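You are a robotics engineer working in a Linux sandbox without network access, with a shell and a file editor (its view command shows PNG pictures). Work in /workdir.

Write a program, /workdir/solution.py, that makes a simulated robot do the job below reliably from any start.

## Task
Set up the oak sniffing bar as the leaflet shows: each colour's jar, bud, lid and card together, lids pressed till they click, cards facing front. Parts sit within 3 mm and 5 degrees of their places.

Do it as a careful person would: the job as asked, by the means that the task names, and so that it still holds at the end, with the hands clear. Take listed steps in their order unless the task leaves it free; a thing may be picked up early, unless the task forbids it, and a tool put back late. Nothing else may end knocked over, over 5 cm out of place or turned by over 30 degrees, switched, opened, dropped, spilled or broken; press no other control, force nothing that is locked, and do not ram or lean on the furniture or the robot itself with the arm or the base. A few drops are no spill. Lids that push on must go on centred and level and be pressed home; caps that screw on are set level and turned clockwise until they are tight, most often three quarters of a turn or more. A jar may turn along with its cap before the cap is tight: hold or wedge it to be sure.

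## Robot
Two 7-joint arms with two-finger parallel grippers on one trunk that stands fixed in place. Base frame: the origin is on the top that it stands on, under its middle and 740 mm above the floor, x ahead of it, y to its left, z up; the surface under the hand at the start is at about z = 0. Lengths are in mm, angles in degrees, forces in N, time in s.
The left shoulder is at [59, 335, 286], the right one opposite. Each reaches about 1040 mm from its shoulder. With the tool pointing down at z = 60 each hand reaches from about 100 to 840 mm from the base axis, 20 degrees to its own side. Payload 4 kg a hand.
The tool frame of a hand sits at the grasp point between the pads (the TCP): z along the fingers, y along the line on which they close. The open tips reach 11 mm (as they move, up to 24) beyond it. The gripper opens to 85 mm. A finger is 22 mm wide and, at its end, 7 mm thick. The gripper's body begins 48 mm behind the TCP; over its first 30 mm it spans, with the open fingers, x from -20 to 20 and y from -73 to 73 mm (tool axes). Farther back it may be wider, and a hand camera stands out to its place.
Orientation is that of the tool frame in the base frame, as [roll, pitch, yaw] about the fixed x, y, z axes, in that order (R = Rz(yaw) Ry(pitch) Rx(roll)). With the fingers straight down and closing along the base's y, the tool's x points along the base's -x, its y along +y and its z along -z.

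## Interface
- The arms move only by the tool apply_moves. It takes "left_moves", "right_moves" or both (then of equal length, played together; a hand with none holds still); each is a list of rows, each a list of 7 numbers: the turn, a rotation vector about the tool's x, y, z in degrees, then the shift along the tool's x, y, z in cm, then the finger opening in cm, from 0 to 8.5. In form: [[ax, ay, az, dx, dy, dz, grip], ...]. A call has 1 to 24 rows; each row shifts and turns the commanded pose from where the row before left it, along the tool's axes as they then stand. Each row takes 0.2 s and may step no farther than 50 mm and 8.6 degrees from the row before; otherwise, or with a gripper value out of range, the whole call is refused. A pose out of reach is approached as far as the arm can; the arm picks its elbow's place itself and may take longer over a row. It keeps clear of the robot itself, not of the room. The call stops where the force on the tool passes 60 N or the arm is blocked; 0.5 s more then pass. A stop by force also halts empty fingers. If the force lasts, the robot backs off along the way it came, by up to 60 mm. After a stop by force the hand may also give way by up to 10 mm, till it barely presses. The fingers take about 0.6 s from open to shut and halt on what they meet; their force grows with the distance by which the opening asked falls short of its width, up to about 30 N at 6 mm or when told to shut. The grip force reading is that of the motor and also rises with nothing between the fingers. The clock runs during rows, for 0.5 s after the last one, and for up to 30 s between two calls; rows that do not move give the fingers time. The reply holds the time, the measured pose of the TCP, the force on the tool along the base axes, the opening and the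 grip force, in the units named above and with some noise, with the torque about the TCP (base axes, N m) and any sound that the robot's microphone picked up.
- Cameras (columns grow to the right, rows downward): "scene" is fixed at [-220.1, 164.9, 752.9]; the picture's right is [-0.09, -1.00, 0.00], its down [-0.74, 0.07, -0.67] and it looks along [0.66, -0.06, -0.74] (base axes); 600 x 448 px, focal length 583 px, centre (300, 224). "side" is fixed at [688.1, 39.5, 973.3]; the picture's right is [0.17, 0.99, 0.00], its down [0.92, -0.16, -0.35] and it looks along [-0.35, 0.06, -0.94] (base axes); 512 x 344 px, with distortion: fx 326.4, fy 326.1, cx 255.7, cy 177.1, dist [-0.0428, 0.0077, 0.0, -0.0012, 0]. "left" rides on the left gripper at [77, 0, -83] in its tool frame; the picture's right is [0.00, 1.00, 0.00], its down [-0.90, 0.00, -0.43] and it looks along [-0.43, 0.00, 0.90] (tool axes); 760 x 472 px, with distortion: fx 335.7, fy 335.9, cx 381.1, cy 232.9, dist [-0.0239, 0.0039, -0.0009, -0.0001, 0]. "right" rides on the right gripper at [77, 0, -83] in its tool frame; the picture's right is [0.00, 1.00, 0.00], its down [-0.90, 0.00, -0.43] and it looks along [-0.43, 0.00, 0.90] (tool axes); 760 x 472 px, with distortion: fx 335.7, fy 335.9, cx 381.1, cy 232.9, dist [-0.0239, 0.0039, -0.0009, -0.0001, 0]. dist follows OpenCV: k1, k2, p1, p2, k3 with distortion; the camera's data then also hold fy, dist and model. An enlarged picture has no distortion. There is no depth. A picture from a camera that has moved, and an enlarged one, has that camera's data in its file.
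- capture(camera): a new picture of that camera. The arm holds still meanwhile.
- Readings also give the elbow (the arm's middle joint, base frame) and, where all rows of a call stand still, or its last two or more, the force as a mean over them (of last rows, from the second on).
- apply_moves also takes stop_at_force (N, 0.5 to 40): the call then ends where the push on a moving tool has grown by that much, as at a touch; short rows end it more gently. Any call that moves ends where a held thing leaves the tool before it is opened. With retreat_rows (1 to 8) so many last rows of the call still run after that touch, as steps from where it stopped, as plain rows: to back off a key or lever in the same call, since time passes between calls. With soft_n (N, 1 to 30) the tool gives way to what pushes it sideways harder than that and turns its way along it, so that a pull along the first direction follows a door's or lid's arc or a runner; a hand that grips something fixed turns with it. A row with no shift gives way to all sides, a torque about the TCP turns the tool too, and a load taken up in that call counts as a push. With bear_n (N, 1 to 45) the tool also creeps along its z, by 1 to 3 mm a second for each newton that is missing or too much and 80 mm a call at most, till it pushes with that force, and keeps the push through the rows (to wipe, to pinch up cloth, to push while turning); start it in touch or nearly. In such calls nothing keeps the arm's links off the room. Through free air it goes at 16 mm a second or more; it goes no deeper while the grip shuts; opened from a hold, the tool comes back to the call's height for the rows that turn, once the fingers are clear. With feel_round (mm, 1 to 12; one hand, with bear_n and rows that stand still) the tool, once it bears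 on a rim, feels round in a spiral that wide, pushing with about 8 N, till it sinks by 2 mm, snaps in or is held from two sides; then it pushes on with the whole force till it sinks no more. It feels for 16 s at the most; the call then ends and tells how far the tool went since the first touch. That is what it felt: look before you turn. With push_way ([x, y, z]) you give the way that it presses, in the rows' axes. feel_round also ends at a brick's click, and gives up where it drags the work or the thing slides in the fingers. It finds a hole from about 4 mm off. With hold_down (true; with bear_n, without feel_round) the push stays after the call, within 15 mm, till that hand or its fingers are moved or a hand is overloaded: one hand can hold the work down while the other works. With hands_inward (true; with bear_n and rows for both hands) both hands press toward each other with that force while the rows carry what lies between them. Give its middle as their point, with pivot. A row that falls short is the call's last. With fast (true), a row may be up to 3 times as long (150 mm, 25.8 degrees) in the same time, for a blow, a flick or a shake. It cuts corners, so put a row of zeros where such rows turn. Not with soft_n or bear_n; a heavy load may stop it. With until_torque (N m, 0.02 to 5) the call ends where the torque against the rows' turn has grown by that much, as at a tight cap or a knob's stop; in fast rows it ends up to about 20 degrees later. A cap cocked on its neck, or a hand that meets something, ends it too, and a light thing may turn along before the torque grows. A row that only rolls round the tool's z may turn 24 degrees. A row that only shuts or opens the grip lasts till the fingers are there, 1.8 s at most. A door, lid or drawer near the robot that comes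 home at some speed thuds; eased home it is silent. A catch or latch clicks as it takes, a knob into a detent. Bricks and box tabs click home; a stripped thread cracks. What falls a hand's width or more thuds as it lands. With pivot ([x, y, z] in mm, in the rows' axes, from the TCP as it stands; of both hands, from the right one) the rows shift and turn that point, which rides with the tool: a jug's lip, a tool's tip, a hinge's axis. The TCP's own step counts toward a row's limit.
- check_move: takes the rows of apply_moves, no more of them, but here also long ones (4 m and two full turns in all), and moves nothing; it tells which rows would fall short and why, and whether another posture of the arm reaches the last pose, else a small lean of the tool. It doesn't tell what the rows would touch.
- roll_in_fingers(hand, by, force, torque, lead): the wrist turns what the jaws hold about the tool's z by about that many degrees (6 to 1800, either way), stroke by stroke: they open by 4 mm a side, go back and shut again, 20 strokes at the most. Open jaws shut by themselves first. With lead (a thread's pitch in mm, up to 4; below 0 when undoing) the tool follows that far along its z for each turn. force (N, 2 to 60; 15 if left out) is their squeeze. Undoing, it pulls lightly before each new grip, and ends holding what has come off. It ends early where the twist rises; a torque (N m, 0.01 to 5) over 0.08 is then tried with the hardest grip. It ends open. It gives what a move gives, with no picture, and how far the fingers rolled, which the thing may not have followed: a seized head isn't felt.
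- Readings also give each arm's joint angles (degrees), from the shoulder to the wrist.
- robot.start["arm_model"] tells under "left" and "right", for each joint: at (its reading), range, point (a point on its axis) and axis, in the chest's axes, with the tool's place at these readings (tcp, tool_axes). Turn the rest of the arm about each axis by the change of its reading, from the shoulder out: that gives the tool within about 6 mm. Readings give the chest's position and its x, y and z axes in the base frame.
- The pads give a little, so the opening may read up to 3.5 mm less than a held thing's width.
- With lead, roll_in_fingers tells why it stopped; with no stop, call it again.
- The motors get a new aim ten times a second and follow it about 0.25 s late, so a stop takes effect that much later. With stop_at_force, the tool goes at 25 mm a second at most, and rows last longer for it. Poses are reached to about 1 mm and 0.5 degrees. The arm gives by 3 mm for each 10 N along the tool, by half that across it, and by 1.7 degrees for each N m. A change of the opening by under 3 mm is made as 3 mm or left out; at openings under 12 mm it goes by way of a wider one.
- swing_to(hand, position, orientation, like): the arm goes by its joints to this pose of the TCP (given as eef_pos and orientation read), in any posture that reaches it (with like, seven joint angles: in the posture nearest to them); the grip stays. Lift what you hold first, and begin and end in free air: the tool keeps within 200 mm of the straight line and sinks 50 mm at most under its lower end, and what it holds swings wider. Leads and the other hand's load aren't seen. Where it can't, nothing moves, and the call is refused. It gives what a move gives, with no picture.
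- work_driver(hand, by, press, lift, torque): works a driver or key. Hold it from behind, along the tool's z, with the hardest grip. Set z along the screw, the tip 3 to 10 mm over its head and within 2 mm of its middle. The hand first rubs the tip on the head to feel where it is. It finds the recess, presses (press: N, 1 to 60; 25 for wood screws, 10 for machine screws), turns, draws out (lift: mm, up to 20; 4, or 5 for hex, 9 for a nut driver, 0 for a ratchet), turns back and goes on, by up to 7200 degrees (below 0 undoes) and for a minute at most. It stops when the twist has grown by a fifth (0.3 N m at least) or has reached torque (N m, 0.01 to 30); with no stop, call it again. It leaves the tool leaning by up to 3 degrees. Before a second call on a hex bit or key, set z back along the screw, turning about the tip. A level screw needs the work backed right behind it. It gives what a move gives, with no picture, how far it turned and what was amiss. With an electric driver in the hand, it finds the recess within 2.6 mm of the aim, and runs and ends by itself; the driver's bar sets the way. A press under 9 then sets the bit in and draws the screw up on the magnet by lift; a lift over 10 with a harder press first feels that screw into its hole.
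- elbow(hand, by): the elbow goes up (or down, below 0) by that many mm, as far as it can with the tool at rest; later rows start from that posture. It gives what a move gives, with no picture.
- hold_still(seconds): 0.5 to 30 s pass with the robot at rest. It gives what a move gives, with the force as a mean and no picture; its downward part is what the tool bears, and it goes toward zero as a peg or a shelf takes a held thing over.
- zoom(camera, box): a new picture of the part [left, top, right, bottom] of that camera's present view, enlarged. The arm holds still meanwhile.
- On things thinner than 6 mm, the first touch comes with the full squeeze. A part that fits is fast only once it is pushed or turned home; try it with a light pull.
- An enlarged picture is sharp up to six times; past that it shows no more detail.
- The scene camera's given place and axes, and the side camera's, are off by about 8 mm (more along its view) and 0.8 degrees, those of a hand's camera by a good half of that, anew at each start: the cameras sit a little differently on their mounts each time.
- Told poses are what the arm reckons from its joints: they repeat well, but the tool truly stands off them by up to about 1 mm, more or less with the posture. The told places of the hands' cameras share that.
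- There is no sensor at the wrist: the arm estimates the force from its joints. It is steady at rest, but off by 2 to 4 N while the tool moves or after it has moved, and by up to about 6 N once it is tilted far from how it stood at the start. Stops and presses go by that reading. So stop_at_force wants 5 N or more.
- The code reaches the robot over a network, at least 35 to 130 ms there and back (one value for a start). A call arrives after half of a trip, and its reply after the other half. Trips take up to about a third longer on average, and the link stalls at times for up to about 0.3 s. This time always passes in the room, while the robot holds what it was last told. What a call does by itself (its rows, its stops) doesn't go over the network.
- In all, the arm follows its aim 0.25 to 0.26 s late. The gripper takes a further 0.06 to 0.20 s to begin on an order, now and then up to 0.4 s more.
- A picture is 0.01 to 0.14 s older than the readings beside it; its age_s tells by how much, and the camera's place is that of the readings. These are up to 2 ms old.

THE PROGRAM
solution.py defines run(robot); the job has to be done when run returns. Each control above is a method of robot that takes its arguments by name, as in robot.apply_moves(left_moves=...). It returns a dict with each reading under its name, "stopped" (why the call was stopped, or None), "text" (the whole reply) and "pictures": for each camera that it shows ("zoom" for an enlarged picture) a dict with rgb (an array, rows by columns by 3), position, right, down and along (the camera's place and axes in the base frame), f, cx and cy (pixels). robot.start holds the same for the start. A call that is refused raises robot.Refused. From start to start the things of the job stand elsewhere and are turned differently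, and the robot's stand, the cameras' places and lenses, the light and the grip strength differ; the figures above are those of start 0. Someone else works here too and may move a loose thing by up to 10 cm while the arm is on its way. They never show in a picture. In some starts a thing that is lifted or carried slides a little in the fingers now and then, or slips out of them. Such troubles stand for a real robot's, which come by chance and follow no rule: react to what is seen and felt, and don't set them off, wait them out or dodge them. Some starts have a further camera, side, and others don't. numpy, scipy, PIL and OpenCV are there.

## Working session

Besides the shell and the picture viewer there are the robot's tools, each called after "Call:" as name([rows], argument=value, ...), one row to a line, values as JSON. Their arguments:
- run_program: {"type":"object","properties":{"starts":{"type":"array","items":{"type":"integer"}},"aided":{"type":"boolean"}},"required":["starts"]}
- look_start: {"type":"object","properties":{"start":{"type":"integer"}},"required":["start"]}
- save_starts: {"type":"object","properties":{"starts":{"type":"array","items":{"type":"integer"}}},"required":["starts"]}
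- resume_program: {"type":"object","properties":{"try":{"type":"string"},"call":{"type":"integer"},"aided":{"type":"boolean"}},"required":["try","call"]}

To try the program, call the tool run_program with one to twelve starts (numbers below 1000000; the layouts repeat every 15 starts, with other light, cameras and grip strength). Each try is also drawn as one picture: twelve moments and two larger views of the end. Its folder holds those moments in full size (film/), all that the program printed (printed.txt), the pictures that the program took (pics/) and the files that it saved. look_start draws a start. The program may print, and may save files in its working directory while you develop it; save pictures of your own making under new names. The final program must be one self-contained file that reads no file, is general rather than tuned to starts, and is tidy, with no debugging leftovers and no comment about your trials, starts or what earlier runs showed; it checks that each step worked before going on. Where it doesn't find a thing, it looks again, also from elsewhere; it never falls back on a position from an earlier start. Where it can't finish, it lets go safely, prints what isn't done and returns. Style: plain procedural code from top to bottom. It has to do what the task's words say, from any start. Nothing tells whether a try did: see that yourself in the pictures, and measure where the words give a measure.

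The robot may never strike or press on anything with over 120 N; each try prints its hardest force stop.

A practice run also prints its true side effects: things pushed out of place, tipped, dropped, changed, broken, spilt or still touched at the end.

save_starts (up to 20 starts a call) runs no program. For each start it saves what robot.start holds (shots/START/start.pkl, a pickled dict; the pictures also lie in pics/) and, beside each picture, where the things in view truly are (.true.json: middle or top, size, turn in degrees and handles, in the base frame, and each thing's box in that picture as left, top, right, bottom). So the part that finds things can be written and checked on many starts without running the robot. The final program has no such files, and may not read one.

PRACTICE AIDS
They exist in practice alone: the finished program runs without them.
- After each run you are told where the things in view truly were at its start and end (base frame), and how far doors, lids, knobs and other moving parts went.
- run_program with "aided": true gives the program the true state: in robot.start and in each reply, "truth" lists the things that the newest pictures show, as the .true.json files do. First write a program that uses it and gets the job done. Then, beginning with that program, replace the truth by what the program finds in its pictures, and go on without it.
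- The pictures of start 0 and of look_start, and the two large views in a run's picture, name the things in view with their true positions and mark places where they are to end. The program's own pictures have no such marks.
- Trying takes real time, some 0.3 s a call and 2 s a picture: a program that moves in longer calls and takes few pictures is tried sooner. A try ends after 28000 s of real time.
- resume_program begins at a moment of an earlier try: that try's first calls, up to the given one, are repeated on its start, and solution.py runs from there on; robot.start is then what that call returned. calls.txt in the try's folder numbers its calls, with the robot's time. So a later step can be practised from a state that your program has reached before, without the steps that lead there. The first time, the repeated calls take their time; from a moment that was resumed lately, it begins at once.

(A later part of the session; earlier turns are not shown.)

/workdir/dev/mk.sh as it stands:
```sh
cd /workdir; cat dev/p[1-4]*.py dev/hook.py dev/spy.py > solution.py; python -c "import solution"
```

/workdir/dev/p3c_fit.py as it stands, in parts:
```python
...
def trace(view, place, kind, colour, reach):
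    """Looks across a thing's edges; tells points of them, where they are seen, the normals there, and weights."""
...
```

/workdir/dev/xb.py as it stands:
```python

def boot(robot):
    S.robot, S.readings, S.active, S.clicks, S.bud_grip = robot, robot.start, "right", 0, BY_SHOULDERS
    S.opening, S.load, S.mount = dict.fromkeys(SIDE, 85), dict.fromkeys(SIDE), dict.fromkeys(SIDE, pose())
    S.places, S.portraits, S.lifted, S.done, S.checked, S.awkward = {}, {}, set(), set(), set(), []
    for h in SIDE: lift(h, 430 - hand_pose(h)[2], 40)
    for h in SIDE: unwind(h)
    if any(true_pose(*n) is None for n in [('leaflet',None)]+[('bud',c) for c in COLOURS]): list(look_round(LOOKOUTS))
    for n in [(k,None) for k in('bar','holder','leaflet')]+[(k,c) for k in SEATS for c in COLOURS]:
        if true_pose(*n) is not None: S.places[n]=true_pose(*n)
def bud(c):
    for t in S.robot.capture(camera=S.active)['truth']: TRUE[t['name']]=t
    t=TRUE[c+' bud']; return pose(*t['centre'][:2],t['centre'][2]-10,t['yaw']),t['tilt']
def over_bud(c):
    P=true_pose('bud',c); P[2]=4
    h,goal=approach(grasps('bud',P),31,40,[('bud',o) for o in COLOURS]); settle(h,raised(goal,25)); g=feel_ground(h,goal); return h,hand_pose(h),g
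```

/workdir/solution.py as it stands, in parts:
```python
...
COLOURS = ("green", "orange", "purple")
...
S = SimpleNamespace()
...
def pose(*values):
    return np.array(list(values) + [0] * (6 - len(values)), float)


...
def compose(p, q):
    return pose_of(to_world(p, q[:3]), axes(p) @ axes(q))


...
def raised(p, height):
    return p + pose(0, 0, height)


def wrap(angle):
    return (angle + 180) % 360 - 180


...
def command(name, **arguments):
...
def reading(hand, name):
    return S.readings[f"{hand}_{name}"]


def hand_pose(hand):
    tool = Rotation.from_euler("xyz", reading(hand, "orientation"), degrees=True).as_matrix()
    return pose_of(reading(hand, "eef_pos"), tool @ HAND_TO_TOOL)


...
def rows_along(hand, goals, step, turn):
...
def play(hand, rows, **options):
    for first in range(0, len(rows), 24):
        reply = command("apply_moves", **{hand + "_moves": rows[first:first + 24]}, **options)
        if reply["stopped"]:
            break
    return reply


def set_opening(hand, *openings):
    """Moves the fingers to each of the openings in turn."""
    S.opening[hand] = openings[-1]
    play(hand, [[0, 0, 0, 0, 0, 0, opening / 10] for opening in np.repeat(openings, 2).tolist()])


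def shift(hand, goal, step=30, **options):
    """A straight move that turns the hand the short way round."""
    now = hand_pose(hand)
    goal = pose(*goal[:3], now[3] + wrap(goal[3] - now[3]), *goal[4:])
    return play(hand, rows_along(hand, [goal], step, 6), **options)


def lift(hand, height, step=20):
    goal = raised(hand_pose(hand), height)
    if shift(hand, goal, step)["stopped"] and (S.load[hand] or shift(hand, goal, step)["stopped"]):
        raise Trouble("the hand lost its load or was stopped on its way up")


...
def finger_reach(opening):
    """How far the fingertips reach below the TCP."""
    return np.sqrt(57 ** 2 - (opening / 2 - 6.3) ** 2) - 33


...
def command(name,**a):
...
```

```bash
cd /workdir && python3 - <<'E'
import glob,re
for f in sorted(glob.glob('/workdir/runs/10[024]_*/trace.txt')):
    s=''
    for l in open(f):
        m=re.search(r'\[([^\]]*)\] gap ([\d.-]+)/([\d.-]+) ask ([\d.]+)',l); g,ff,a=map(float,m.groups()[1:]); fn=l.split()[1]; P=[float(x) for x in m[1].split()]
        if not 9.9<a<13.6: continue
        if fn.startswith('set_opening<pinch'):
            if a>13.45: s+=' | p%d '%round(P[4]); z0=P[2]; zs=0; first=True
            if first and ff<=.3: continue
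            if first: s+='%.1f:'%a; first=False
            s+='%x'%min(15,round(ff*5))+('*' if g<a-1 else ''); dz=P[2]-z0
        elif fn.startswith('keeps_hold'): s+=' z%.1f (%.1f)'%(dz,ff)+(' FAIL' if ff<=.45 else '')
        elif 'insert_bud' in fn and 'lower' in fn: s+=' e%.1f'%ff
    if s: print(f.split('/')[3][9:],s)
E
```

```text
72  | p-10 11.8:6 z0.0 (0.7) e0.7 | p10 12.2:6447 z-0.4 (1.6) e1.8 | p-10 12.5:8 z-0.3 (1.4) e1.2
73  | p0 11.1:27 z0.0 (0.1) FAIL
74  | p0 12.1:2f* z0.9 (0.1) FAIL
76  | p0 12.6:332118 z0.0 (1.0) e1.7 | p0 12.9:6 z-0.1 (1.0) e0.5 | p0 12.0:42308 z0.1 (1.3) e1.4
77  | p0 12.5:6 z-0.3 (0.5) e0.6 | p0 12.5:460004226 z0.1 (0.8) e0.9 | p0 12.2:6 z-0.5 (1.2) e1.2
78  | p0 12.1:240200221*2 z1.0 (0.1) FAIL
79  | p0 12.4:20000432006 z1.2 (0.1) FAIL
80  | p0 12.0:42469 z0.2 (1.4) e1.6 | p0 13.0:42216 z-0.1 (1.6) e0.8 | p0 13.2:220100316 z-0.1 (1.5) e1.1
81  | p0 12.0:4428 z0.1 (1.7) e1.1 | p0 12.2:4526 z-0.4 (1.4) e1.2 | p0 13.4:200000006 z0.3 (1.2) e1.1
82  | p0 12.0:54628 z-0.2 (1.6) e1.7 | p0 13.1:4000162c z-0.4 (1.8) e1.0 | p0 12.0:44041308 z0.1 (1.6) e1.2
83  | p0 13.1:66 z-0.2 (0.3) FAIL
84  | p0 12.5:45018 z0.1 (1.1) e0.8 | p0 12.5:30001000232a z0.1 (1.2) e1.3 | p0 11.8:7 z0.0 (1.1) e1.1
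100  | p0 12.2:42406 z0.3 (1.0) e1.2 | p-10 12.1:400002201240142 z0.4 (0.5) e0.3 | p-10 12.0:20020222 z0.0 (0.0) FAIL
103  | p0 12.2:221000007 z0.3 (0.0) FAIL
105  | p-10 12.9:420000200000014020232 z0.5 (0.0) FAIL
110  | p0 11.8:4000042416 z0.3 (0.5) e1.0 | p0 11.8:402523 z1.3 (0.1) FAIL
118  | p0 11.9:7 z0.0 (1.4) e0.8 | p-10 12.5:416 z-0.2 (1.3) e1.5 | p0 12.1:20009 z-0.2 (1.0) e0.7
125  | p0 12.5:41246 z-0.7 (2.0) e2.0 | p0 11.9:3208 z-0.2 (1.3) e0.9 | p0 13.0:440000642 z-0.2 (0.3) FAIL
73  | p0 12.1:402303114 z0.5 (0.1) FAIL
85  | p0 11.5:3004427 z0.7 (0.1) FAIL
90  | p-9 11.8:6 z-0.2 (0.9) e0.2 | p-10 11.9:444c z-0.1 (1.0) e1.3 | p0 12.6:6 z-0.3 (0.6) e1.0
95  | p0 12.0:413016 z0.0 (0.6) e1.5 | p0 11.5:6 z0.5 (1.3) e1.4 | p0 13.2:2020006 z0.1 (1.0) e0.6
100  | p0 13.2:4000007 z-0.1 (1.1) e0.4 | p-10 12.9:30001400011001302000302 z0.3 (0.1) FAIL
103  | p0 12.0:44026 z0.3 (0.2) FAIL
105  | p-10 12.1:20012004200016 z0.3 (0.1) FAIL
78  | p0 11.9:422100142146 z0.8 (0.0) FAIL
```

```bash
cd /workdir && cat > dev/x19.py <<'E'
def _run(robot):
    boot(robot); rng=np.random.default_rng(int(abs(robot.start['pictures']['scene']['position'][0])*100))
    for c in COLOURS[::-1]:
        P,tilt=bud(c); h,G,g=over_bud(c); shift(h,raised(G,4)); out=''
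        for z,a in V:
            set_opening(h,31); shift(h,raised(hand_pose(h),22)); P,tilt=bud(c); out+=' | %s,%s:'%(z,a)
            if np.hypot(*(P-S.places['bud',c])[:2])>17 or abs(P[2]-4)>2: break
            P[3]+=180*round(wrap(G[3]-P[3])/180); P[2]=g
            at=lambda z,d=np.zeros(3): compose(compose(P,pose(d[0],d[1],z+11*abs(np.sin(np.radians(G[4]))),d[2],G[4])),pose(0,0,finger_reach(21)))
            shift(h,at(25))
            for k in range(5):
                d=rng.uniform(-1,1,3)*(1.5,.4,.7)
                A=at(max(z+rng.uniform(-.4,.4)-abs(G[4])/6,2),d); shift(h,A); set_opening(h,28,24.8,27.2,24,27.2,23.2,26.4,22.4,26)
                set_opening(h,a+3.2,a); f=reading(h,'finger_force'); gap=reading(h,'finger_gap')
                play(h,rows_along(h,[raised(A,5)],3,5)+[[0]*6+[a/10]]*14); f2=reading(h,'finger_force'); f3=0
                if f2>.25:
                    play(h,rows_along(h,[raised(A,40),raised(A,5)]*3,20,5)); command('hold_still',seconds=15); f3=reading(h,'finger_force')
                x=lambda f:'%x'%min(15,round(f*5))
                out+=' '+x(f)+x(f2)+x(f3)+('(%.1f)'%gap if gap<a-1 else '')
                shift(h,A,3); set_opening(h,a+3.2)
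        set_opening(h,31); lift(h,50); print(c[0],'p%d'%G[4],out)
V=[(4.5,21.6),(4.5,21.3),(2.5,21.3),(4.5,21),(4.5,20.7),(4.5,21.3)]
E
sh dev/mk.sh; cat dev/xb.py dev/x19.py >> solution.py
```

```text
(no output)
```

Call:
run_program(starts=[78,3,105,103], aided=true)

```text
start 78: the program ran to its end; ended at 2836 s after 806 calls; force stops 0; side effects: none; picture: runs/109_start78/film.png
truly, at the start (base frame, mm): oak jar bar middle [302.0, -53.0, 14.0], turned -64.0 degrees; green sniffing jar middle [-6.0, 116.0, 26.0], turned -29.0 degrees; green bud middle [336.0, -415.0, 14.0], turned 14.0 degrees; green name card middle [528.0, -175.0, 63.0], turned -9.0 degrees; orange sniffing jar middle [136.0, 130.0, 26.0], turned -39.0 degrees; orange bud middle [297.0, -327.0, 14.0], turned 28.0 degrees; orange name card middle [534.0, -138.0, 63.0], turned -9.0 degrees; purple sniffing jar middle [93.0, -53.0, 26.0], turned -45.0 degrees; purple bud middle [316.0, -371.0, 14.0], turned 42.0 degrees; purple name card middle [522.0, -213.0, 63.0], turned -9.0 degrees; green lens lid middle [297.0, 169.0, 8.0], turned -51.0 degrees; orange lens lid middle [53.0, 188.0, 8.0], turned -53.0 degrees; purple lens lid middle [150.0, 260.0, 8.0], turned -56.0 degrees; leaflet middle [509.0, 195.0, 133.0], turned -49.0 degrees; card holder middle [528.0, -177.0, 13.0], turned -9.0 degrees; sample tray middle [316.0, -371.0, 4.0], turned -66.0 degrees
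truly, at the end (base frame, mm): oak jar bar middle [302.0, -53.0, 14.0], turned -64.0 degrees; green sniffing jar middle [-6.0, 116.0, 26.0], turned -29.0 degrees; green bud middle [343.0, -414.0, 14.0], turned 14.0 degrees; green name card middle [528.0, -175.0, 63.0], turned -9.0 degrees; orange sniffing jar middle [136.0, 130.0, 26.0], turned -39.0 degrees; orange bud middle [301.0, -327.0, 14.0], turned 28.0 degrees; orange name card middle [534.0, -138.0, 63.0], turned -9.0 degrees; purple sniffing jar middle [93.0, -53.0, 26.0], turned -45.0 degrees; purple bud middle [320.0, -370.0, 14.0], turned 42.0 degrees; purple name card middle [522.0, -213.0, 63.0], turned -9.0 degrees; green lens lid middle [297.0, 169.0, 8.0], turned -51.0 degrees; orange lens lid middle [53.0, 188.0, 8.0], turned -53.0 degrees; purple lens lid middle [150.0, 260.0, 8.0], turned -56.0 degrees; sample tray middle [316.0, -371.0, 4.0], turned -66.0 degrees; card holder middle [528.0, -177.0, 13.0], turned -9.0 degrees; leaflet middle [509.0, 195.0, 133.0], turned -49.0 degrees
  unwind 2 _run left
  unwind 4 _run right
p p0  | 4.5,21.6: 464 254 222 220 234 | 4.5,21.3: 525 454 324 443 426 | 2.5,21.3: 200 145 344 363 262 | 4.5,21: 466 434 663 442 842 | 4.5,20.7: 464 556 468 646 154 | 4.5,21.3: 225 342 144 000 242
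o p-9  | 4.5,21.6: 010 024 223 332 443 | 4.5,21.3: 222 210 010 134 245 | 2.5,21.3: 242 246 434 626 464 | 4.5,21: 224 423 444 785 244 | 4.5,20.7: 855 858 666 664 587 | 4.5,21.3: 021 442 645 446 243
g p0  | 4.5,21.6: 230 343 224 025 344 | 4.5,21.3: 261 410 222 224 635 | 2.5,21.3: 442 210 043 223 444 | 4.5,21: 463 398 486 422 425 | 4.5,20.7: 655 465 476 574 424 | 4.5,21.3: 434 234 624 543 410

785 2836.3

start 3: the program ran to its end; ended at 2747 s after 808 calls; force stops 0; side effects: none; picture: runs/109_start3/film.png
truly, at the start (base frame, mm): oak jar bar middle [302.0, -53.0, 14.0], turned -64.0 degrees; green sniffing jar middle [-6.0, 116.0, 26.0], turned -29.0 degrees; green bud middle [336.0, -415.0, 14.0], turned 14.0 degrees; green name card middle [528.0, -175.0, 63.0], turned -9.0 degrees; orange sniffing jar middle [136.0, 130.0, 26.0], turned -39.0 degrees; orange bud middle [297.0, -327.0, 14.0], turned 28.0 degrees; orange name card middle [534.0, -138.0, 63.0], turned -9.0 degrees; purple sniffing jar middle [93.0, -53.0, 26.0], turned -45.0 degrees; purple bud middle [316.0, -371.0, 14.0], turned 42.0 degrees; purple name card middle [522.0, -213.0, 63.0], turned -9.0 degrees; green lens lid middle [297.0, 169.0, 8.0], turned -51.0 degrees; orange lens lid middle [53.0, 188.0, 8.0], turned -53.0 degrees; purple lens lid middle [150.0, 260.0, 8.0], turned -56.0 degrees; leaflet middle [509.0, 195.0, 133.0], turned -49.0 degrees; card holder middle [528.0, -177.0, 13.0], turned -9.0 degrees; sample tray middle [316.0, -371.0, 4.0], turned -66.0 degrees
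truly, at the end (base frame, mm): oak jar bar middle [302.0, -53.0, 14.0], turned -64.0 degrees; green sniffing jar middle [-6.0, 116.0, 26.0], turned -29.0 degrees; green bud middle [345.0, -418.0, 14.0], turned 13.0 degrees; green name card middle [528.0, -175.0, 63.0], turned -9.0 degrees; orange sniffing jar middle [136.0, 130.0, 26.0], turned -39.0 degrees; orange bud middle [297.0, -331.0, 14.0], turned 30.0 degrees; orange name card middle [534.0, -138.0, 63.0], turned -9.0 degrees; purple sniffing jar middle [93.0, -53.0, 26.0], turned -45.0 degrees; purple bud middle [320.0, -374.0, 14.0], turned 40.0 degrees; purple name card middle [522.0, -213.0, 63.0], turned -9.0 degrees; green lens lid middle [297.0, 169.0, 8.0], turned -51.0 degrees; orange lens lid middle [53.0, 188.0, 8.0], turned -53.0 degrees; purple lens lid middle [150.0, 260.0, 8.0], turned -56.0 degrees; sample tray middle [316.0, -371.0, 4.0], turned -66.0 degrees; card holder middle [528.0, -177.0, 13.0], turned -9.0 degrees; leaflet middle [509.0, 195.0, 133.0], turned -49.0 degrees
  unwind 2 _run left
  unwind 4 _run right
p p0  | 4.5,21.6: 222 022 252 023 441 | 4.5,21.3: 754 010 442 442 021 | 2.5,21.3: 442 747 210 244 445 | 4.5,21: 886 764 710 445 243 | 4.5,20.7: 264 895 637 465 428 | 4.5,21.3: 256 310 200 744 452
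o p-10  | 4.5,21.6: 430 122 240 100 030 | 4.5,21.3: 646 668 010 526 544 | 2.5,21.3: 564 241 543 120 344 | 4.5,21: 834 495 154 665 474 | 4.5,20.7: 866 665 644 88a 868 | 4.5,21.3: 684 224 220 686 042
g p0  | 4.5,21.6: 431 222 241 410 424 | 4.5,21.3: 421 252 856 645 666 | 2.5,21.3: 210 224 342 544 378 | 4.5,21: 256 344 888 465 684 | 4.5,20.7: 657 888 665 877 5a8 | 4.5,21.3: 546 878 852 062 400

787 2746.9

start 105: the program ran to its end; ended at 2741 s after 804 calls; force stops 0; side effects: none; picture: runs/109_start105/film.png
truly, at the start (base frame, mm): oak jar bar middle [427.0, 78.0, 14.0], turned -153.0 degrees; green sniffing jar middle [426.0, 439.0, 26.0], turned -171.0 degrees; green bud middle [125.0, 28.0, 14.0], turned -36.0 degrees; green name card middle [247.0, -126.0, 63.0], turned -124.0 degrees; orange sniffing jar middle [540.0, 270.0, 26.0], turned -126.0 degrees; orange bud middle [167.0, 114.0, 14.0], turned -22.0 degrees; orange name card middle [279.0, -147.0, 63.0], turned -124.0 degrees; purple sniffing jar middle [398.0, 336.0, 26.0], turned -161.0 degrees; purple bud middle [146.0, 71.0, 14.0], turned -8.0 degrees; purple name card middle [216.0, -105.0, 63.0], turned -124.0 degrees; green lens lid middle [660.0, 173.0, 8.0], turned -133.0 degrees; orange lens lid middle [514.0, 365.0, 8.0], turned -129.0 degrees; purple lens lid middle [743.0, 212.0, 8.0], turned -165.0 degrees; leaflet middle [572.0, -139.0, 133.0], turned -139.0 degrees; card holder middle [246.0, -125.0, 13.0], turned -124.0 degrees; sample tray middle [146.0, 71.0, 4.0], turned -116.0 degrees
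truly, at the end (base frame, mm): oak jar bar middle [427.0, 78.0, 14.0], turned -153.0 degrees; green sniffing jar middle [426.0, 439.0, 26.0], turned -171.0 degrees; green bud middle [119.0, 31.0, 14.0], turned -36.0 degrees; green name card middle [247.0, -126.0, 63.0], turned -124.0 degrees; orange sniffing jar middle [540.0, 270.0, 26.0], turned -126.0 degrees; orange bud middle [171.0, 114.0, 14.0], turned -24.0 degrees; orange name card middle [279.0, -147.0, 63.0], turned -124.0 degrees; purple sniffing jar middle [398.0, 336.0, 26.0], turned -161.0 degrees; purple bud middle [146.0, 69.0, 14.0], turned -8.0 degrees; purple name card middle [216.0, -105.0, 63.0], turned -124.0 degrees; green lens lid middle [660.0, 173.0, 8.0], turned -133.0 degrees; orange lens lid middle [514.0, 365.0, 8.0], turned -129.0 degrees; purple lens lid middle [743.0, 212.0, 8.0], turned -165.0 degrees; sample tray middle [146.0, 71.0, 4.0], turned -116.0 degrees; card holder middle [246.0, -125.0, 13.0], turned -124.0 degrees
  unwind 2 _run left
  unwind 4 _run right
p p0  | 4.5,21.6: 446 325 434 442 331 | 4.5,21.3: 333 232 354 256 365 | 2.5,21.3: 276 446 432 245 025 | 4.5,21: 744 464 746 243 624 | 4.5,20.7: 676 444 643 545 654 | 4.5,21.3: 462 422 425 334 444
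o p0  | 4.5,21.6: 325 400 234 410 364 | 4.5,21.3: 210 364 621 662 434 | 2.5,21.3: 646 421 250 257 666 | 4.5,21: 444 244 466 424 210 | 4.5,20.7: 68a 535 576 566 522 | 4.5,21.3: 422 283 443 422 244
g p10  | 4.5,21.6: 233 200 132 436 300 | 4.5,21.3: 222 523 445 210 221 | 2.5,21.3: 546 365 534 410 245 | 4.5,21: 655 624 253 286 636 | 4.5,20.7: 443 224 696 275 446 | 4.5,21.3: 000 422 200 436 442

783 2741.0

start 103: the program ran to its end; ended at 2691 s after 795 calls; force stops 0; side effects: none; picture: runs/109_start103/film.png
truly, at the start (base frame, mm): oak jar bar middle [296.0, -48.0, 14.0], turned -46.0 degrees; green sniffing jar middle [-10.0, 119.0, 26.0], turned -48.0 degrees; green bud middle [370.0, -366.0, 14.0], turned 49.0 degrees; green name card middle [643.0, -150.0, 63.0], turned -77.0 degrees; orange sniffing jar middle [154.0, 133.0, 26.0], turned -36.0 degrees; orange bud middle [288.0, -317.0, 14.0], turned 63.0 degrees; orange name card middle [680.0, -141.0, 63.0], turned -77.0 degrees; purple sniffing jar middle [120.0, -36.0, 26.0], turned -35.0 degrees; purple bud middle [329.0, -341.0, 14.0], turned 77.0 degrees; purple name card middle [606.0, -158.0, 63.0], turned -77.0 degrees; green lens lid middle [261.0, 213.0, 8.0], turned -49.0 degrees; orange lens lid middle [73.0, 225.0, 8.0], turned -50.0 degrees; purple lens lid middle [173.0, 267.0, 8.0], turned -31.0 degrees; leaflet middle [462.0, 225.0, 133.0], turned -47.0 degrees; sample tray middle [329.0, -341.0, 4.0], turned -31.0 degrees; card holder middle [642.0, -150.0, 13.0], turned -77.0 degrees
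truly, at the end (base frame, mm): oak jar bar middle [296.0, -48.0, 14.0], turned -46.0 degrees; green sniffing jar middle [-10.0, 119.0, 26.0], turned -48.0 degrees; green bud middle [369.0, -372.0, 14.0], turned 48.0 degrees; green name card middle [643.0, -150.0, 63.0], turned -77.0 degrees; orange sniffing jar middle [154.0, 133.0, 26.0], turned -36.0 degrees; orange bud middle [290.0, -321.0, 14.0], turned 62.0 degrees; orange name card middle [680.0, -141.0, 63.0], turned -77.0 degrees; purple sniffing jar middle [120.0, -36.0, 26.0], turned -35.0 degrees; purple bud middle [332.0, -341.0, 14.0], turned 81.0 degrees; purple name card middle [606.0, -158.0, 63.0], turned -77.0 degrees; green lens lid middle [261.0, 213.0, 8.0], turned -49.0 degrees; orange lens lid middle [73.0, 225.0, 8.0], turned -50.0 degrees; purple lens lid middle [173.0, 267.0, 8.0], turned -31.0 degrees; sample tray middle [329.0, -341.0, 4.0], turned -31.0 degrees; card holder middle [642.0, -150.0, 13.0], turned -77.0 degrees; leaflet middle [462.0, 225.0, 133.0], turned -47.0 degrees
  unwind 2 _run left
  unwind 4 _run right
p p0  | 4.5,21.6: 022 264 010 644 000 | 4.5,21.3: 432 432 424 442 442 | 2.5,21.3: 344 434 232 344 624 | 4.5,21: 422 665 344 430 556 | 4.5,20.7: 566 254 424 464 644 | 4.5,21.3: 324 142 664 242 110
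o p-9  | 4.5,21.6: 000 400 222 022 210 | 4.5,21.3: 220 410 356 300 573 | 2.5,21.3: 555 576 324 242 222 | 4.5,21: 610 210 546 454 654 | 4.5,20.7: 426 436 659 447 634 | 4.5,21.3: 200 221 223 484 222
g p0  | 4.5,21.6: 046 432 224 422 424 | 4.5,21.3: 442 044 124 241 210 | 2.5,21.3: 762 553 322 200 674 | 4.5,21: 666 466 347 442 262 | 4.5,20.7: 422 544 210 758 463 | 4.5,21.3: 564 223 200 234 443

774 2690.7
```

```bash
cd /workdir; ls dev; wc -l dev/p*.py; cat dev/final.sh dev/mk.sh
```

```text
b10.sh
base0.py
c1.py
cam.py
consts.txt
e084.txt
e097.txt
e1.py
e2.py
e3.py
e4.py
e5.py
e6.py
e7.py
e8.py
e9.py
final.sh
geo1.pkl
geo1.py
go.py
hook.py
judge.py
lay.py
m1.png
m2.png
mk.sh
mkres.py
mont.py
off.py
old
old2
old3
old4
old5
old6
old7
old8
p1_head.py
p2_move.py
p3a_view.py
p3b_find.py
p3c_fit.py
p3d_look.py
p4_steps.py
pinches.py
restore.py
spy.py
stub.py
sub.py
t1.py
t10.py
t11.py
t12.pkl
t12.py
t13.py
t14.py
t15.py
t16.pkl
t16.py
t17.py
t18.py
t19.pkl
t19.py
t2.py
t20.py
t21.py
t22.py
t23.pkl
t23.py
t24.py
t25.py
t26.pkl
t26.py
t27.py
t28.py
t29.py
t3.py
t30.py
t31.py
t32.py
t33.py
t34.py
t4.py
t5.py
t6.py
t7.pkl
t7.py
t8.py
t9.py
x1.py
x10.py
x11.py
x12.py
x13.py
x14.py
x15.py
x16.py
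x17.py
x18.py
x19.py
x2.py
x3.py
x4.py
x5.py
x6.py
x7.py
x8.py
x9.py
xb.py
  149 dev/p1_head.py
  259 dev/p2_move.py
   53 dev/p3a_view.py
  113 dev/p3b_find.py
  119 dev/p3c_fit.py
  307 dev/p3d_look.py
  437 dev/p4_steps.py
   10 dev/pinches.py
 1447 total
cd /workdir; cat dev/p[1-4]*.py > solution.py; python3 -c "import solution"
cd /workdir; cat dev/p[1-4]*.py dev/hook.py dev/spy.py > solution.py; python -c "import solution"
```

```bash
cd /workdir; cat dev/p1_head.py dev/p2_move.py
```

```text
"""Sets up the oak sniffing bar in the leaflet's order: jars, buds, lids, cards.

Lengths are in mm and angles in degrees. A pose is [x, y, z, yaw, pitch, roll] in the base frame.
A thing's pose is that of the middle of its underside; its front faces its own -y, a bud's narrow end its +x.
A hand's pose is that of its TCP, with z up along the wrist, y along the closing line and the camera towards -x.
"""
from contextlib import suppress
from types import SimpleNamespace

import cv2
import numpy as np
from scipy.optimize import least_squares
from scipy.spatial.transform import Rotation

COLOURS = ("green", "orange", "purple")
SIDE = {"left": 1, "right": -1}
HAND_TO_TOOL = np.diag([-1.0, 1.0, -1.0])
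SHOULDER_X, SHOULDER_Y, WRIST_LENGTH = 60, 330, 309

BAR_TOP, STATION_PITCH, JAR_RIM, TRAY_FLOOR, TRAY_RIM, CARD_IN_HOLDER = 26, 96, 67, 4, 8, 5
SEATS = {"jar": (-8, 15), "bud": (-8, 35), "lid": (-8, 61), "card": (42, 15)}
ROUND = ("jar", "lid")

# The kind "flat" is a card that has fallen over. Its length lies along x; face down, its colour is "bright".
WIDTH = {"jar": 50, "bud": 12, "lid": 56, "card": 3, "flat": 70}
HEIGHT = {"jar": 52, "bud": 19, "lid": 16, "card": 115, "flat": 3}
TIP_HEIGHT = {"jar": 25, "bud": 3, "lid": 3, "card": 88, "flat": -3}
OPEN = {"jar": 68, "bud": 31, "lid": 72, "card": 22, "flat": 82}
ENTRY = {"jar": 11, "bud": 32, "lid": 6, "card": 11}

# Grips on a bud: height of the fingertips, widest and narrowest opening. Only the first fits deep into a jar.
BY_SHOULDERS, BY_SIDES = (16.8, 13.5, 10), (7.5, 21.6, 19.8)

# How far the shut fingers can move inside a jar, along the hand's x and y.
ROOM_IN_JAR = 4.5, 7.2

# The turn of a bud's lumpy outline, seen from above, against its long axis.
BUD_OUTLINE_SKEW = -1

# The correlation of their lumps from which two pictures count as showing the same side of a bud.
SAME_SIDE = 0.46

# Solids: pose of the middle, half sizes, and the radius by which the outline is rounded outwards.
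SHAPES = {
    "jar": [((0, 0, 26, 0, 0, 0), (0, 0, 26), 25)],
    "bud": [((0, 0, 10, 0, 0, 0), (6, 0, 10), 11)],
    "lid": [((0, 0, 8, 0, 0, 0), (0, 0, 8), 28)],
    "card": [((0, 0, 58, 0, 0, 0), (35, 3, 58), 0)],
    "flat": [((0, 0, 2, 0, 0, 0), (58, 35, 2), 0)],
    "bar": [((0, 0, 13, 0, 0, 0), (150, 62, 14), 0)],
    "holder": [((0, 0, 13, 0, 0, 0), (46, 50, 13), 0)],
    "leaflet": [((0, -29, 133, 0, 0, -27), (210, 4, 149), 8), ((0, 67, 133, 0, 0, 12.5), (210, 4, 136), 8),
                ((0, 20, 50, 0, 0, 0), (210, 70, 50), 0)],
    "robot": [((0, 0, 30, 0, 0, 0), (0, 0, 30), 50), ((-20, 0, 80, 0, 0, 0), (90, 28, 32), 0),
              ((-70, 0, 405, 0, -15, 0), (0, 0, 320), 24),
              ((60, 330, 170, 0, 0, 0), (0, 0, 170), 52), ((60, -330, 170, 0, 0, 0), (0, 0, 170), 52)],
}

# The pose of the leaflet's sloping face, with x across and y up the sheet.
LEAFLET_FACE = np.array([0, -96.5, 0, 0, 0, 63])

# Tints: range of hue, range of saturation, least brightness, and the mix of red, green and blue that marks an edge.
TINTS = {
    "green": ((67, 143), (0.25, 2), 0.12, (-1, 1.3, -0.3)),
    "orange": ((-9, 26), (0.45, 2), 0.12, (1, -1, 0)),
    "purple": ((240, 296), (0.25, 2), 0.12, (0.2, -1.2, 1)),
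    "oak": ((25, 41), (0.42, 2), 0.12, (1, 0, -1)),
    "amber": ((12, 40), (0.6, 2), 0.12, (1, 0, -1)),
    "white": ((-9, 369), (-1, 0.42), 0.25, (0, 0, 1)),
    "bright": ((-9, 369), (-1, 0.25), 1.2, (0, 0, 1)),
}
BUD_TINTS = {"green": "green", "orange": "amber", "purple": "purple"}

# The search for a thing: the grid and the turns on which it begins, and the score that counts as a find.
SEARCH = {"bar": (9, range(0, 360, 6), 0.6), "leaflet": (12, range(0, 360, 6), 0.6),
          "holder": (8, range(0, 180, 12), 0.5), "jar": (5, range(1), 0.68), "lid": (4, range(1), 0.8),
          "bud": (3, range(0, 180, 20), 0.84), "card": (4, range(0, 360, 6), 0.75),
          "flat": (5, range(0, 360, 9), 0.3)}

# Poses of the left hand from which to look over the table; the right hand mirrors them.
LOOKOUTS = [(260, 170, 430, 170), (450, 170, 430, 0)]
MORE_LOOKOUTS = [(430, 330, 430, 90), (600, 120, 430, -110), (330, 60, 430, -80)]

# How many points of its edges must agree with a picture for a thing to count as measured.
AGREEING = {"bar": 55, "jar": 24, "lid": 40, "card": 65}

S = SimpleNamespace()


class Trouble(Exception):
    """A step did not work out."""


# ---------------------------------------------------------------- geometry

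def pose(*values):
    return np.array(list(values) + [0] * (6 - len(values)), float)


def axes(p):
    return Rotation.from_euler("ZYX", p[3:], degrees=True).as_matrix()


def pose_of(position, rotation):
    return np.r_[position, Rotation.from_matrix(rotation).as_euler("ZYX", degrees=True)]


def to_world(p, points):
    return np.asarray(points, float) @ axes(p).T + p[:3]


def to_local(p, points):
    return (np.asarray(points, float) - p[:3]) @ axes(p)


def compose(p, q):
    return pose_of(to_world(p, q[:3]), axes(p) @ axes(q))


def inverse(p):
    return pose_of(to_local(p, [0, 0, 0]), axes(p).T)


def raised(p, height):
    return p + pose(0, 0, height)


def wrap(angle):
    return (angle + 180) % 360 - 180


def lattice(xs, ys, zs):
    return np.stack(np.meshgrid(xs, ys, zs, indexing="ij"), -1).reshape(-1, 3).astype(float)


def circle(radius, z, count=24):
    a = np.arange(count) * 2 * np.pi / count
    return np.c_[radius * np.cos(a), radius * np.sin(a), np.full(count, z)]


def station(colour):
    return (COLOURS.index(colour) - 1) * STATION_PITCH


def seat(kind, colour):
    """Where a part belongs, by the bar's latest pose."""
    return compose(S.places["bar", None], pose(station(colour), *SEATS[kind]))


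# ---------------------------------------------------------------- moving

def command(name, **arguments):
    try:
        reply = getattr(S.robot, name)(**arguments)
    except S.robot.Refused as refusal:
        raise Trouble(f"{name} was refused: {refusal}")
    if "left_eef_pos" in reply:
        S.readings = reply
    S.clicks += "snap" in str(reply.get("heard"))
    return reply


def reading(hand, name):
    return S.readings[f"{hand}_{name}"]


def hand_pose(hand):
    tool = Rotation.from_euler("xyz", reading(hand, "orientation"), degrees=True).as_matrix()
    return pose_of(reading(hand, "eef_pos"), tool @ HAND_TO_TOOL)


def between(start, goals, step, turn):
    """Poses from start through the goals, no farther apart than step and turn."""
    poses = [start]
    for goal in goals:
        change = goal - poses[-1]
        count = int(max(np.linalg.norm(change[:3]) / step, np.abs(change[3:]).sum() / turn)) + 1
        poses += list(np.linspace(poses[-1], goal, count + 1)[1:])
    return poses


def rows_along(hand, goals, step, turn):
    poses = between(hand_pose(hand), goals, step, turn)
    rows = []
    for a, b in zip(poses, poses[1:]):
        tool = axes(a) @ HAND_TO_TOOL
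        spin = Rotation.from_matrix(tool.T @ axes(b) @ HAND_TO_TOOL).as_rotvec(degrees=True)
        rows.append(np.r_[spin, (b - a)[:3] @ tool / 10, S.opening[hand] / 10].tolist())
    return rows


def play(hand, rows, **options):
    for first in range(0, len(rows), 24):
        reply = command("apply_moves", **{hand + "_moves": rows[first:first + 24]}, **options)
        if reply["stopped"]:
            break
    return reply


def set_opening(hand, *openings):
    """Moves the fingers to each of the openings in turn."""
    S.opening[hand] = openings[-1]
    play(hand, [[0, 0, 0, 0, 0, 0, opening / 10] for opening in np.repeat(openings, 2).tolist()])


def shift(hand, goal, step=30, **options):
    """A straight move that turns the hand the short way round."""
    now = hand_pose(hand)
    goal = pose(*goal[:3], now[3] + wrap(goal[3] - now[3]), *goal[4:])
    return play(hand, rows_along(hand, [goal], step, 6), **options)


def lift(hand, height, step=20):
    goal = raised(hand_pose(hand), height)
    if shift(hand, goal, step)["stopped"] and (S.load[hand] or shift(hand, goal, step)["stopped"]):
        raise Trouble("the hand lost its load or was stopped on its way up")


def lower(hand, z, force, step=4):
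    """Goes straight down to z or to a touch; tells how far above z the hand stays."""
    now = hand_pose(hand)
    shift(hand, raised(now, z - now[2]), step, stop_at_force=force)
    return hand_pose(hand)[2] - z


def settle(hand, goal, point=(0, 0, 0), across=0.5, up=2):
    """Moves to a nearby pose until the given point of the hand is within so much of its place, or up to a touch."""
    for _ in range(5):
        error = to_world(hand_pose(hand), point) - to_world(goal, point)
        if np.hypot(*error[:2]) < across and abs(error[2]) < up and abs(wrap(hand_pose(hand)[3] - goal[3])) < 0.5:
            return
        if "force" in str(shift(hand, goal, 10, stop_at_force=12)["stopped"]):
            return


# ---------------------------------------------------------------- keeping clear

def finger_reach(opening):
    """How far the fingertips reach below the TCP."""
    return np.sqrt(57 ** 2 - (opening / 2 - 6.3) ** 2) - 33


def hand_points(opening):
    """Points on the outside of the fingers, the gripper, its camera and the wrist."""
    tip, half = -finger_reach(opening), opening / 2
    outline = [(11, half, tip), (11, half + 7, tip), (11, half + 14, tip + 14), (14, half + 19, tip + 30),
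               (18, half + 26, tip + 46), (20, 56 + opening / 5, 48), (20, 56 + opening / 5, 70)]
    parts = [lattice((-x, 0, x), (-y, y), [z]) for x, y, z in outline]
    parts += [lattice((-20, 20), (-30, 0, 30), [50]), lattice((-102, -80, -58), (-25, 0, 25), (60, 90, 125)),
              lattice([68], (-30, 0, 30), (90, 120, 150))]
    return np.vstack(parts + [circle(50, z, 12) for z in range(80, 340, 32)])


def load_points(hand):
    """Points on what the hand holds, in the hand's frame."""
    if S.load[hand] is None:
        return np.zeros((0, 3))
    kind, grasp = S.load[hand]
    middle, half, radius = SHAPES[kind][0]
    core = lattice(*[np.unique([-h, 0, h]) for h in half]) + middle[:3]
    return to_world(grasp, (core[:, None] + circle(radius, 0, 8)).reshape(-1, 3))


def solids(ignore=()):
    things = {**S.places, **{part: seat(*part) for part in S.done}, ("robot", None): pose()}
    return [(compose(place, pose(*middle)), half, radius) for name, place in things.items() if name not in ignore
            for middle, half, radius in SHAPES[name[0]]]


def clearance(poses, points, obstacles):
    cloud = np.vstack([to_world(p, points) for p in poses])
    least = np.inf
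    for middle, half, radius in obstacles:
        out = np.maximum(np.abs(to_local(middle, cloud)) - half, 0)
        least = min(least, np.hypot(np.maximum(np.hypot(out[:, 0], out[:, 1]) - radius, 0), out[:, 2]).min())
    return least


def polar(hand, point):
    """Distance and bearing from the hand's shoulder."""
    x, y = point[0] - SHOULDER_X, point[1] - SIDE[hand] * SHOULDER_Y
    return np.array([np.hypot(x, y), np.degrees(np.arctan2(y, x))])


def wrist_polar(hand, p):
    return polar(hand, to_world(p, (0, 0, WRIST_LENGTH)))


def unwrapped(hand, goal):
    """The goal with its yaw on the turn that keeps the arm's last joint in range, and that joint's angle there."""
    now = hand_pose(hand)
    swing = wrist_polar(hand, goal)[1] - wrist_polar(hand, now)[1]
    neutral = now[3] + swing + SIDE[hand] * reading(hand, "joint angles")[6]
    twist = wrap(goal[3] - neutral)
    return pose(*goal[:3], neutral + twist, *goal[4:]), abs(twist)


def route(hand, goal, below=0):
    """Poses that lead up, round the shoulder and down to the goal, or None. The arm must also reach below it."""
    now, goal = hand_pose(hand), unwrapped(hand, goal)[0]
    points = np.vstack([hand_points(S.opening[hand]), load_points(hand)])
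    lowest = 88 - min((points @ axes(p)[2]).min() for p in (now, goal))
    sweep = np.linspace(now, goal, 7)
    distance, bearing = np.linspace(polar(hand, now), polar(hand, goal), 7).T
    arc = sweep.copy()
    arc[:, 0] = SHOULDER_X + distance * np.cos(np.radians(bearing))
    arc[:, 1] = SIDE[hand] * SHOULDER_Y + distance * np.sin(np.radians(bearing))
    obstacles, tries = solids(), 0
    margin = min(18, clearance([raised(p, max(lowest - p[2], 0)) for p in (now, goal)], points, obstacles) - 1)
    for floor in lowest + np.array([0, -28, 25, 50, 90, 140, 210]):
        for way in (sweep.copy(), arc.copy()):
            way[:, 2] = np.maximum(way[:, 2], floor)
            if clearance(between(way[0], way[1:], 15, 10), points, obstacles) < max(margin, 4):
                continue
            rows = rows_along(hand, [*way, goal, raised(goal, -below)], 400, 90)
            if "short" not in command("check_move", **{hand + "_moves": rows})["text"]:
                return [*way, goal]
            tries += 1
            if tries == 6:
                return None
    return None


def follow(hand, way):
    reply = play(hand, rows_along(hand, way + way[-1:], 40, 8))
    if reply["stopped"]:
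        raise Trouble(reply["stopped"])
    now = hand_pose(hand)
    if np.linalg.norm(now[:3] - way[-1][:3]) > 12 or abs(wrap(now[3] - way[-1][3])) > 4:
        S.awkward.append((hand, way[-1]))
        raise Trouble("the arm fell short of its goal")


def travel(hand, goal):
    """Takes the hand to the goal if there is a clear way; tells whether it did."""
    use(hand)
    way = route(hand, goal)
    if way:
        follow(hand, way)
    return bool(way)


def unwind(hand):
    """Raises an arm and brings it into its elbow-up posture in front of its shoulder."""
    lift(hand, 430 - hand_pose(hand)[2], 40)
    command("swing_to", hand=hand, position=[400, SIDE[hand] * SHOULDER_Y, 430], orientation=[180, 0, 0],
            like=[0, 10, 0, 70, 0, 100, 0])


def park(hand):
    goal = pose(230, SIDE[hand] * 590, 450, 180 + SIDE[hand] * 57)
    way = route(hand, goal)
    if not way:
        unwind(hand)
        way = route(hand, goal)
    if way:
        follow(hand, way)


def use(hand):
    """One arm works at a time; the other waits at its side."""
    if S.active != hand:
        park(S.active)
        S.active = hand


def usable_hands():
    """The hands that may go to work, the active one first."""
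    return [S.active] if S.load[S.active] else sorted(SIDE, key=lambda hand: hand != S.active)


def failures_at(hand, p):
    """How often the hand was held up at much the same place and turn."""
    return sum(other == hand and np.hypot(*(p - q)[:2]) < 20 and abs(wrap(p[3] - q[3])) < 40 for other, q in S.awkward)


def choices(options, opening, above, ignore, hands):
    """Pairs of a hand and one of the poses, the roomiest and easiest first."""
    points, obstacles, ranked = hand_points(opening), solids(ignore), []
    for option in options:
        room = clearance([raised(option, z) for z in np.linspace(0, above, 6)], points, obstacles)
        for hand in hands:
            if room > 3 and 248 < wrist_polar(hand, option)[0] < 700:
                strain = max(unwrapped(hand, option)[1] - 100, 0) / 8 + abs(option[4]) / 2
                cost = strain + 60 / min(room, 20) + 6 * (hand != S.active) + 20 * failures_at(hand, option)
                ranked.append((cost, hand, option))
    return [entry[1:] for entry in sorted(ranked, key=lambda entry: entry[0])]


def approach(options, opening, above, ignore, hands=None):
    """Takes a hand to so much above the best of the poses that it can reach; tells the hand and that pose."""
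    hands = hands or usable_hands()
    for count in (8, 24, 90):
        best = choices(options, opening, above, ignore, hands)[:count]
        for hand, option in sorted(best, key=lambda choice: choice[0] != best[0][0]):
            use(hand)
            if S.load[hand] is None:
                S.opening[hand] = opening
            way = route(hand, raised(option, above), above)
            if way:
                follow(hand, way)
                return hand, option
        if best:
            with suppress(Trouble):
                unwind(S.active)
    raise Trouble("no hand finds a clear way there")
```

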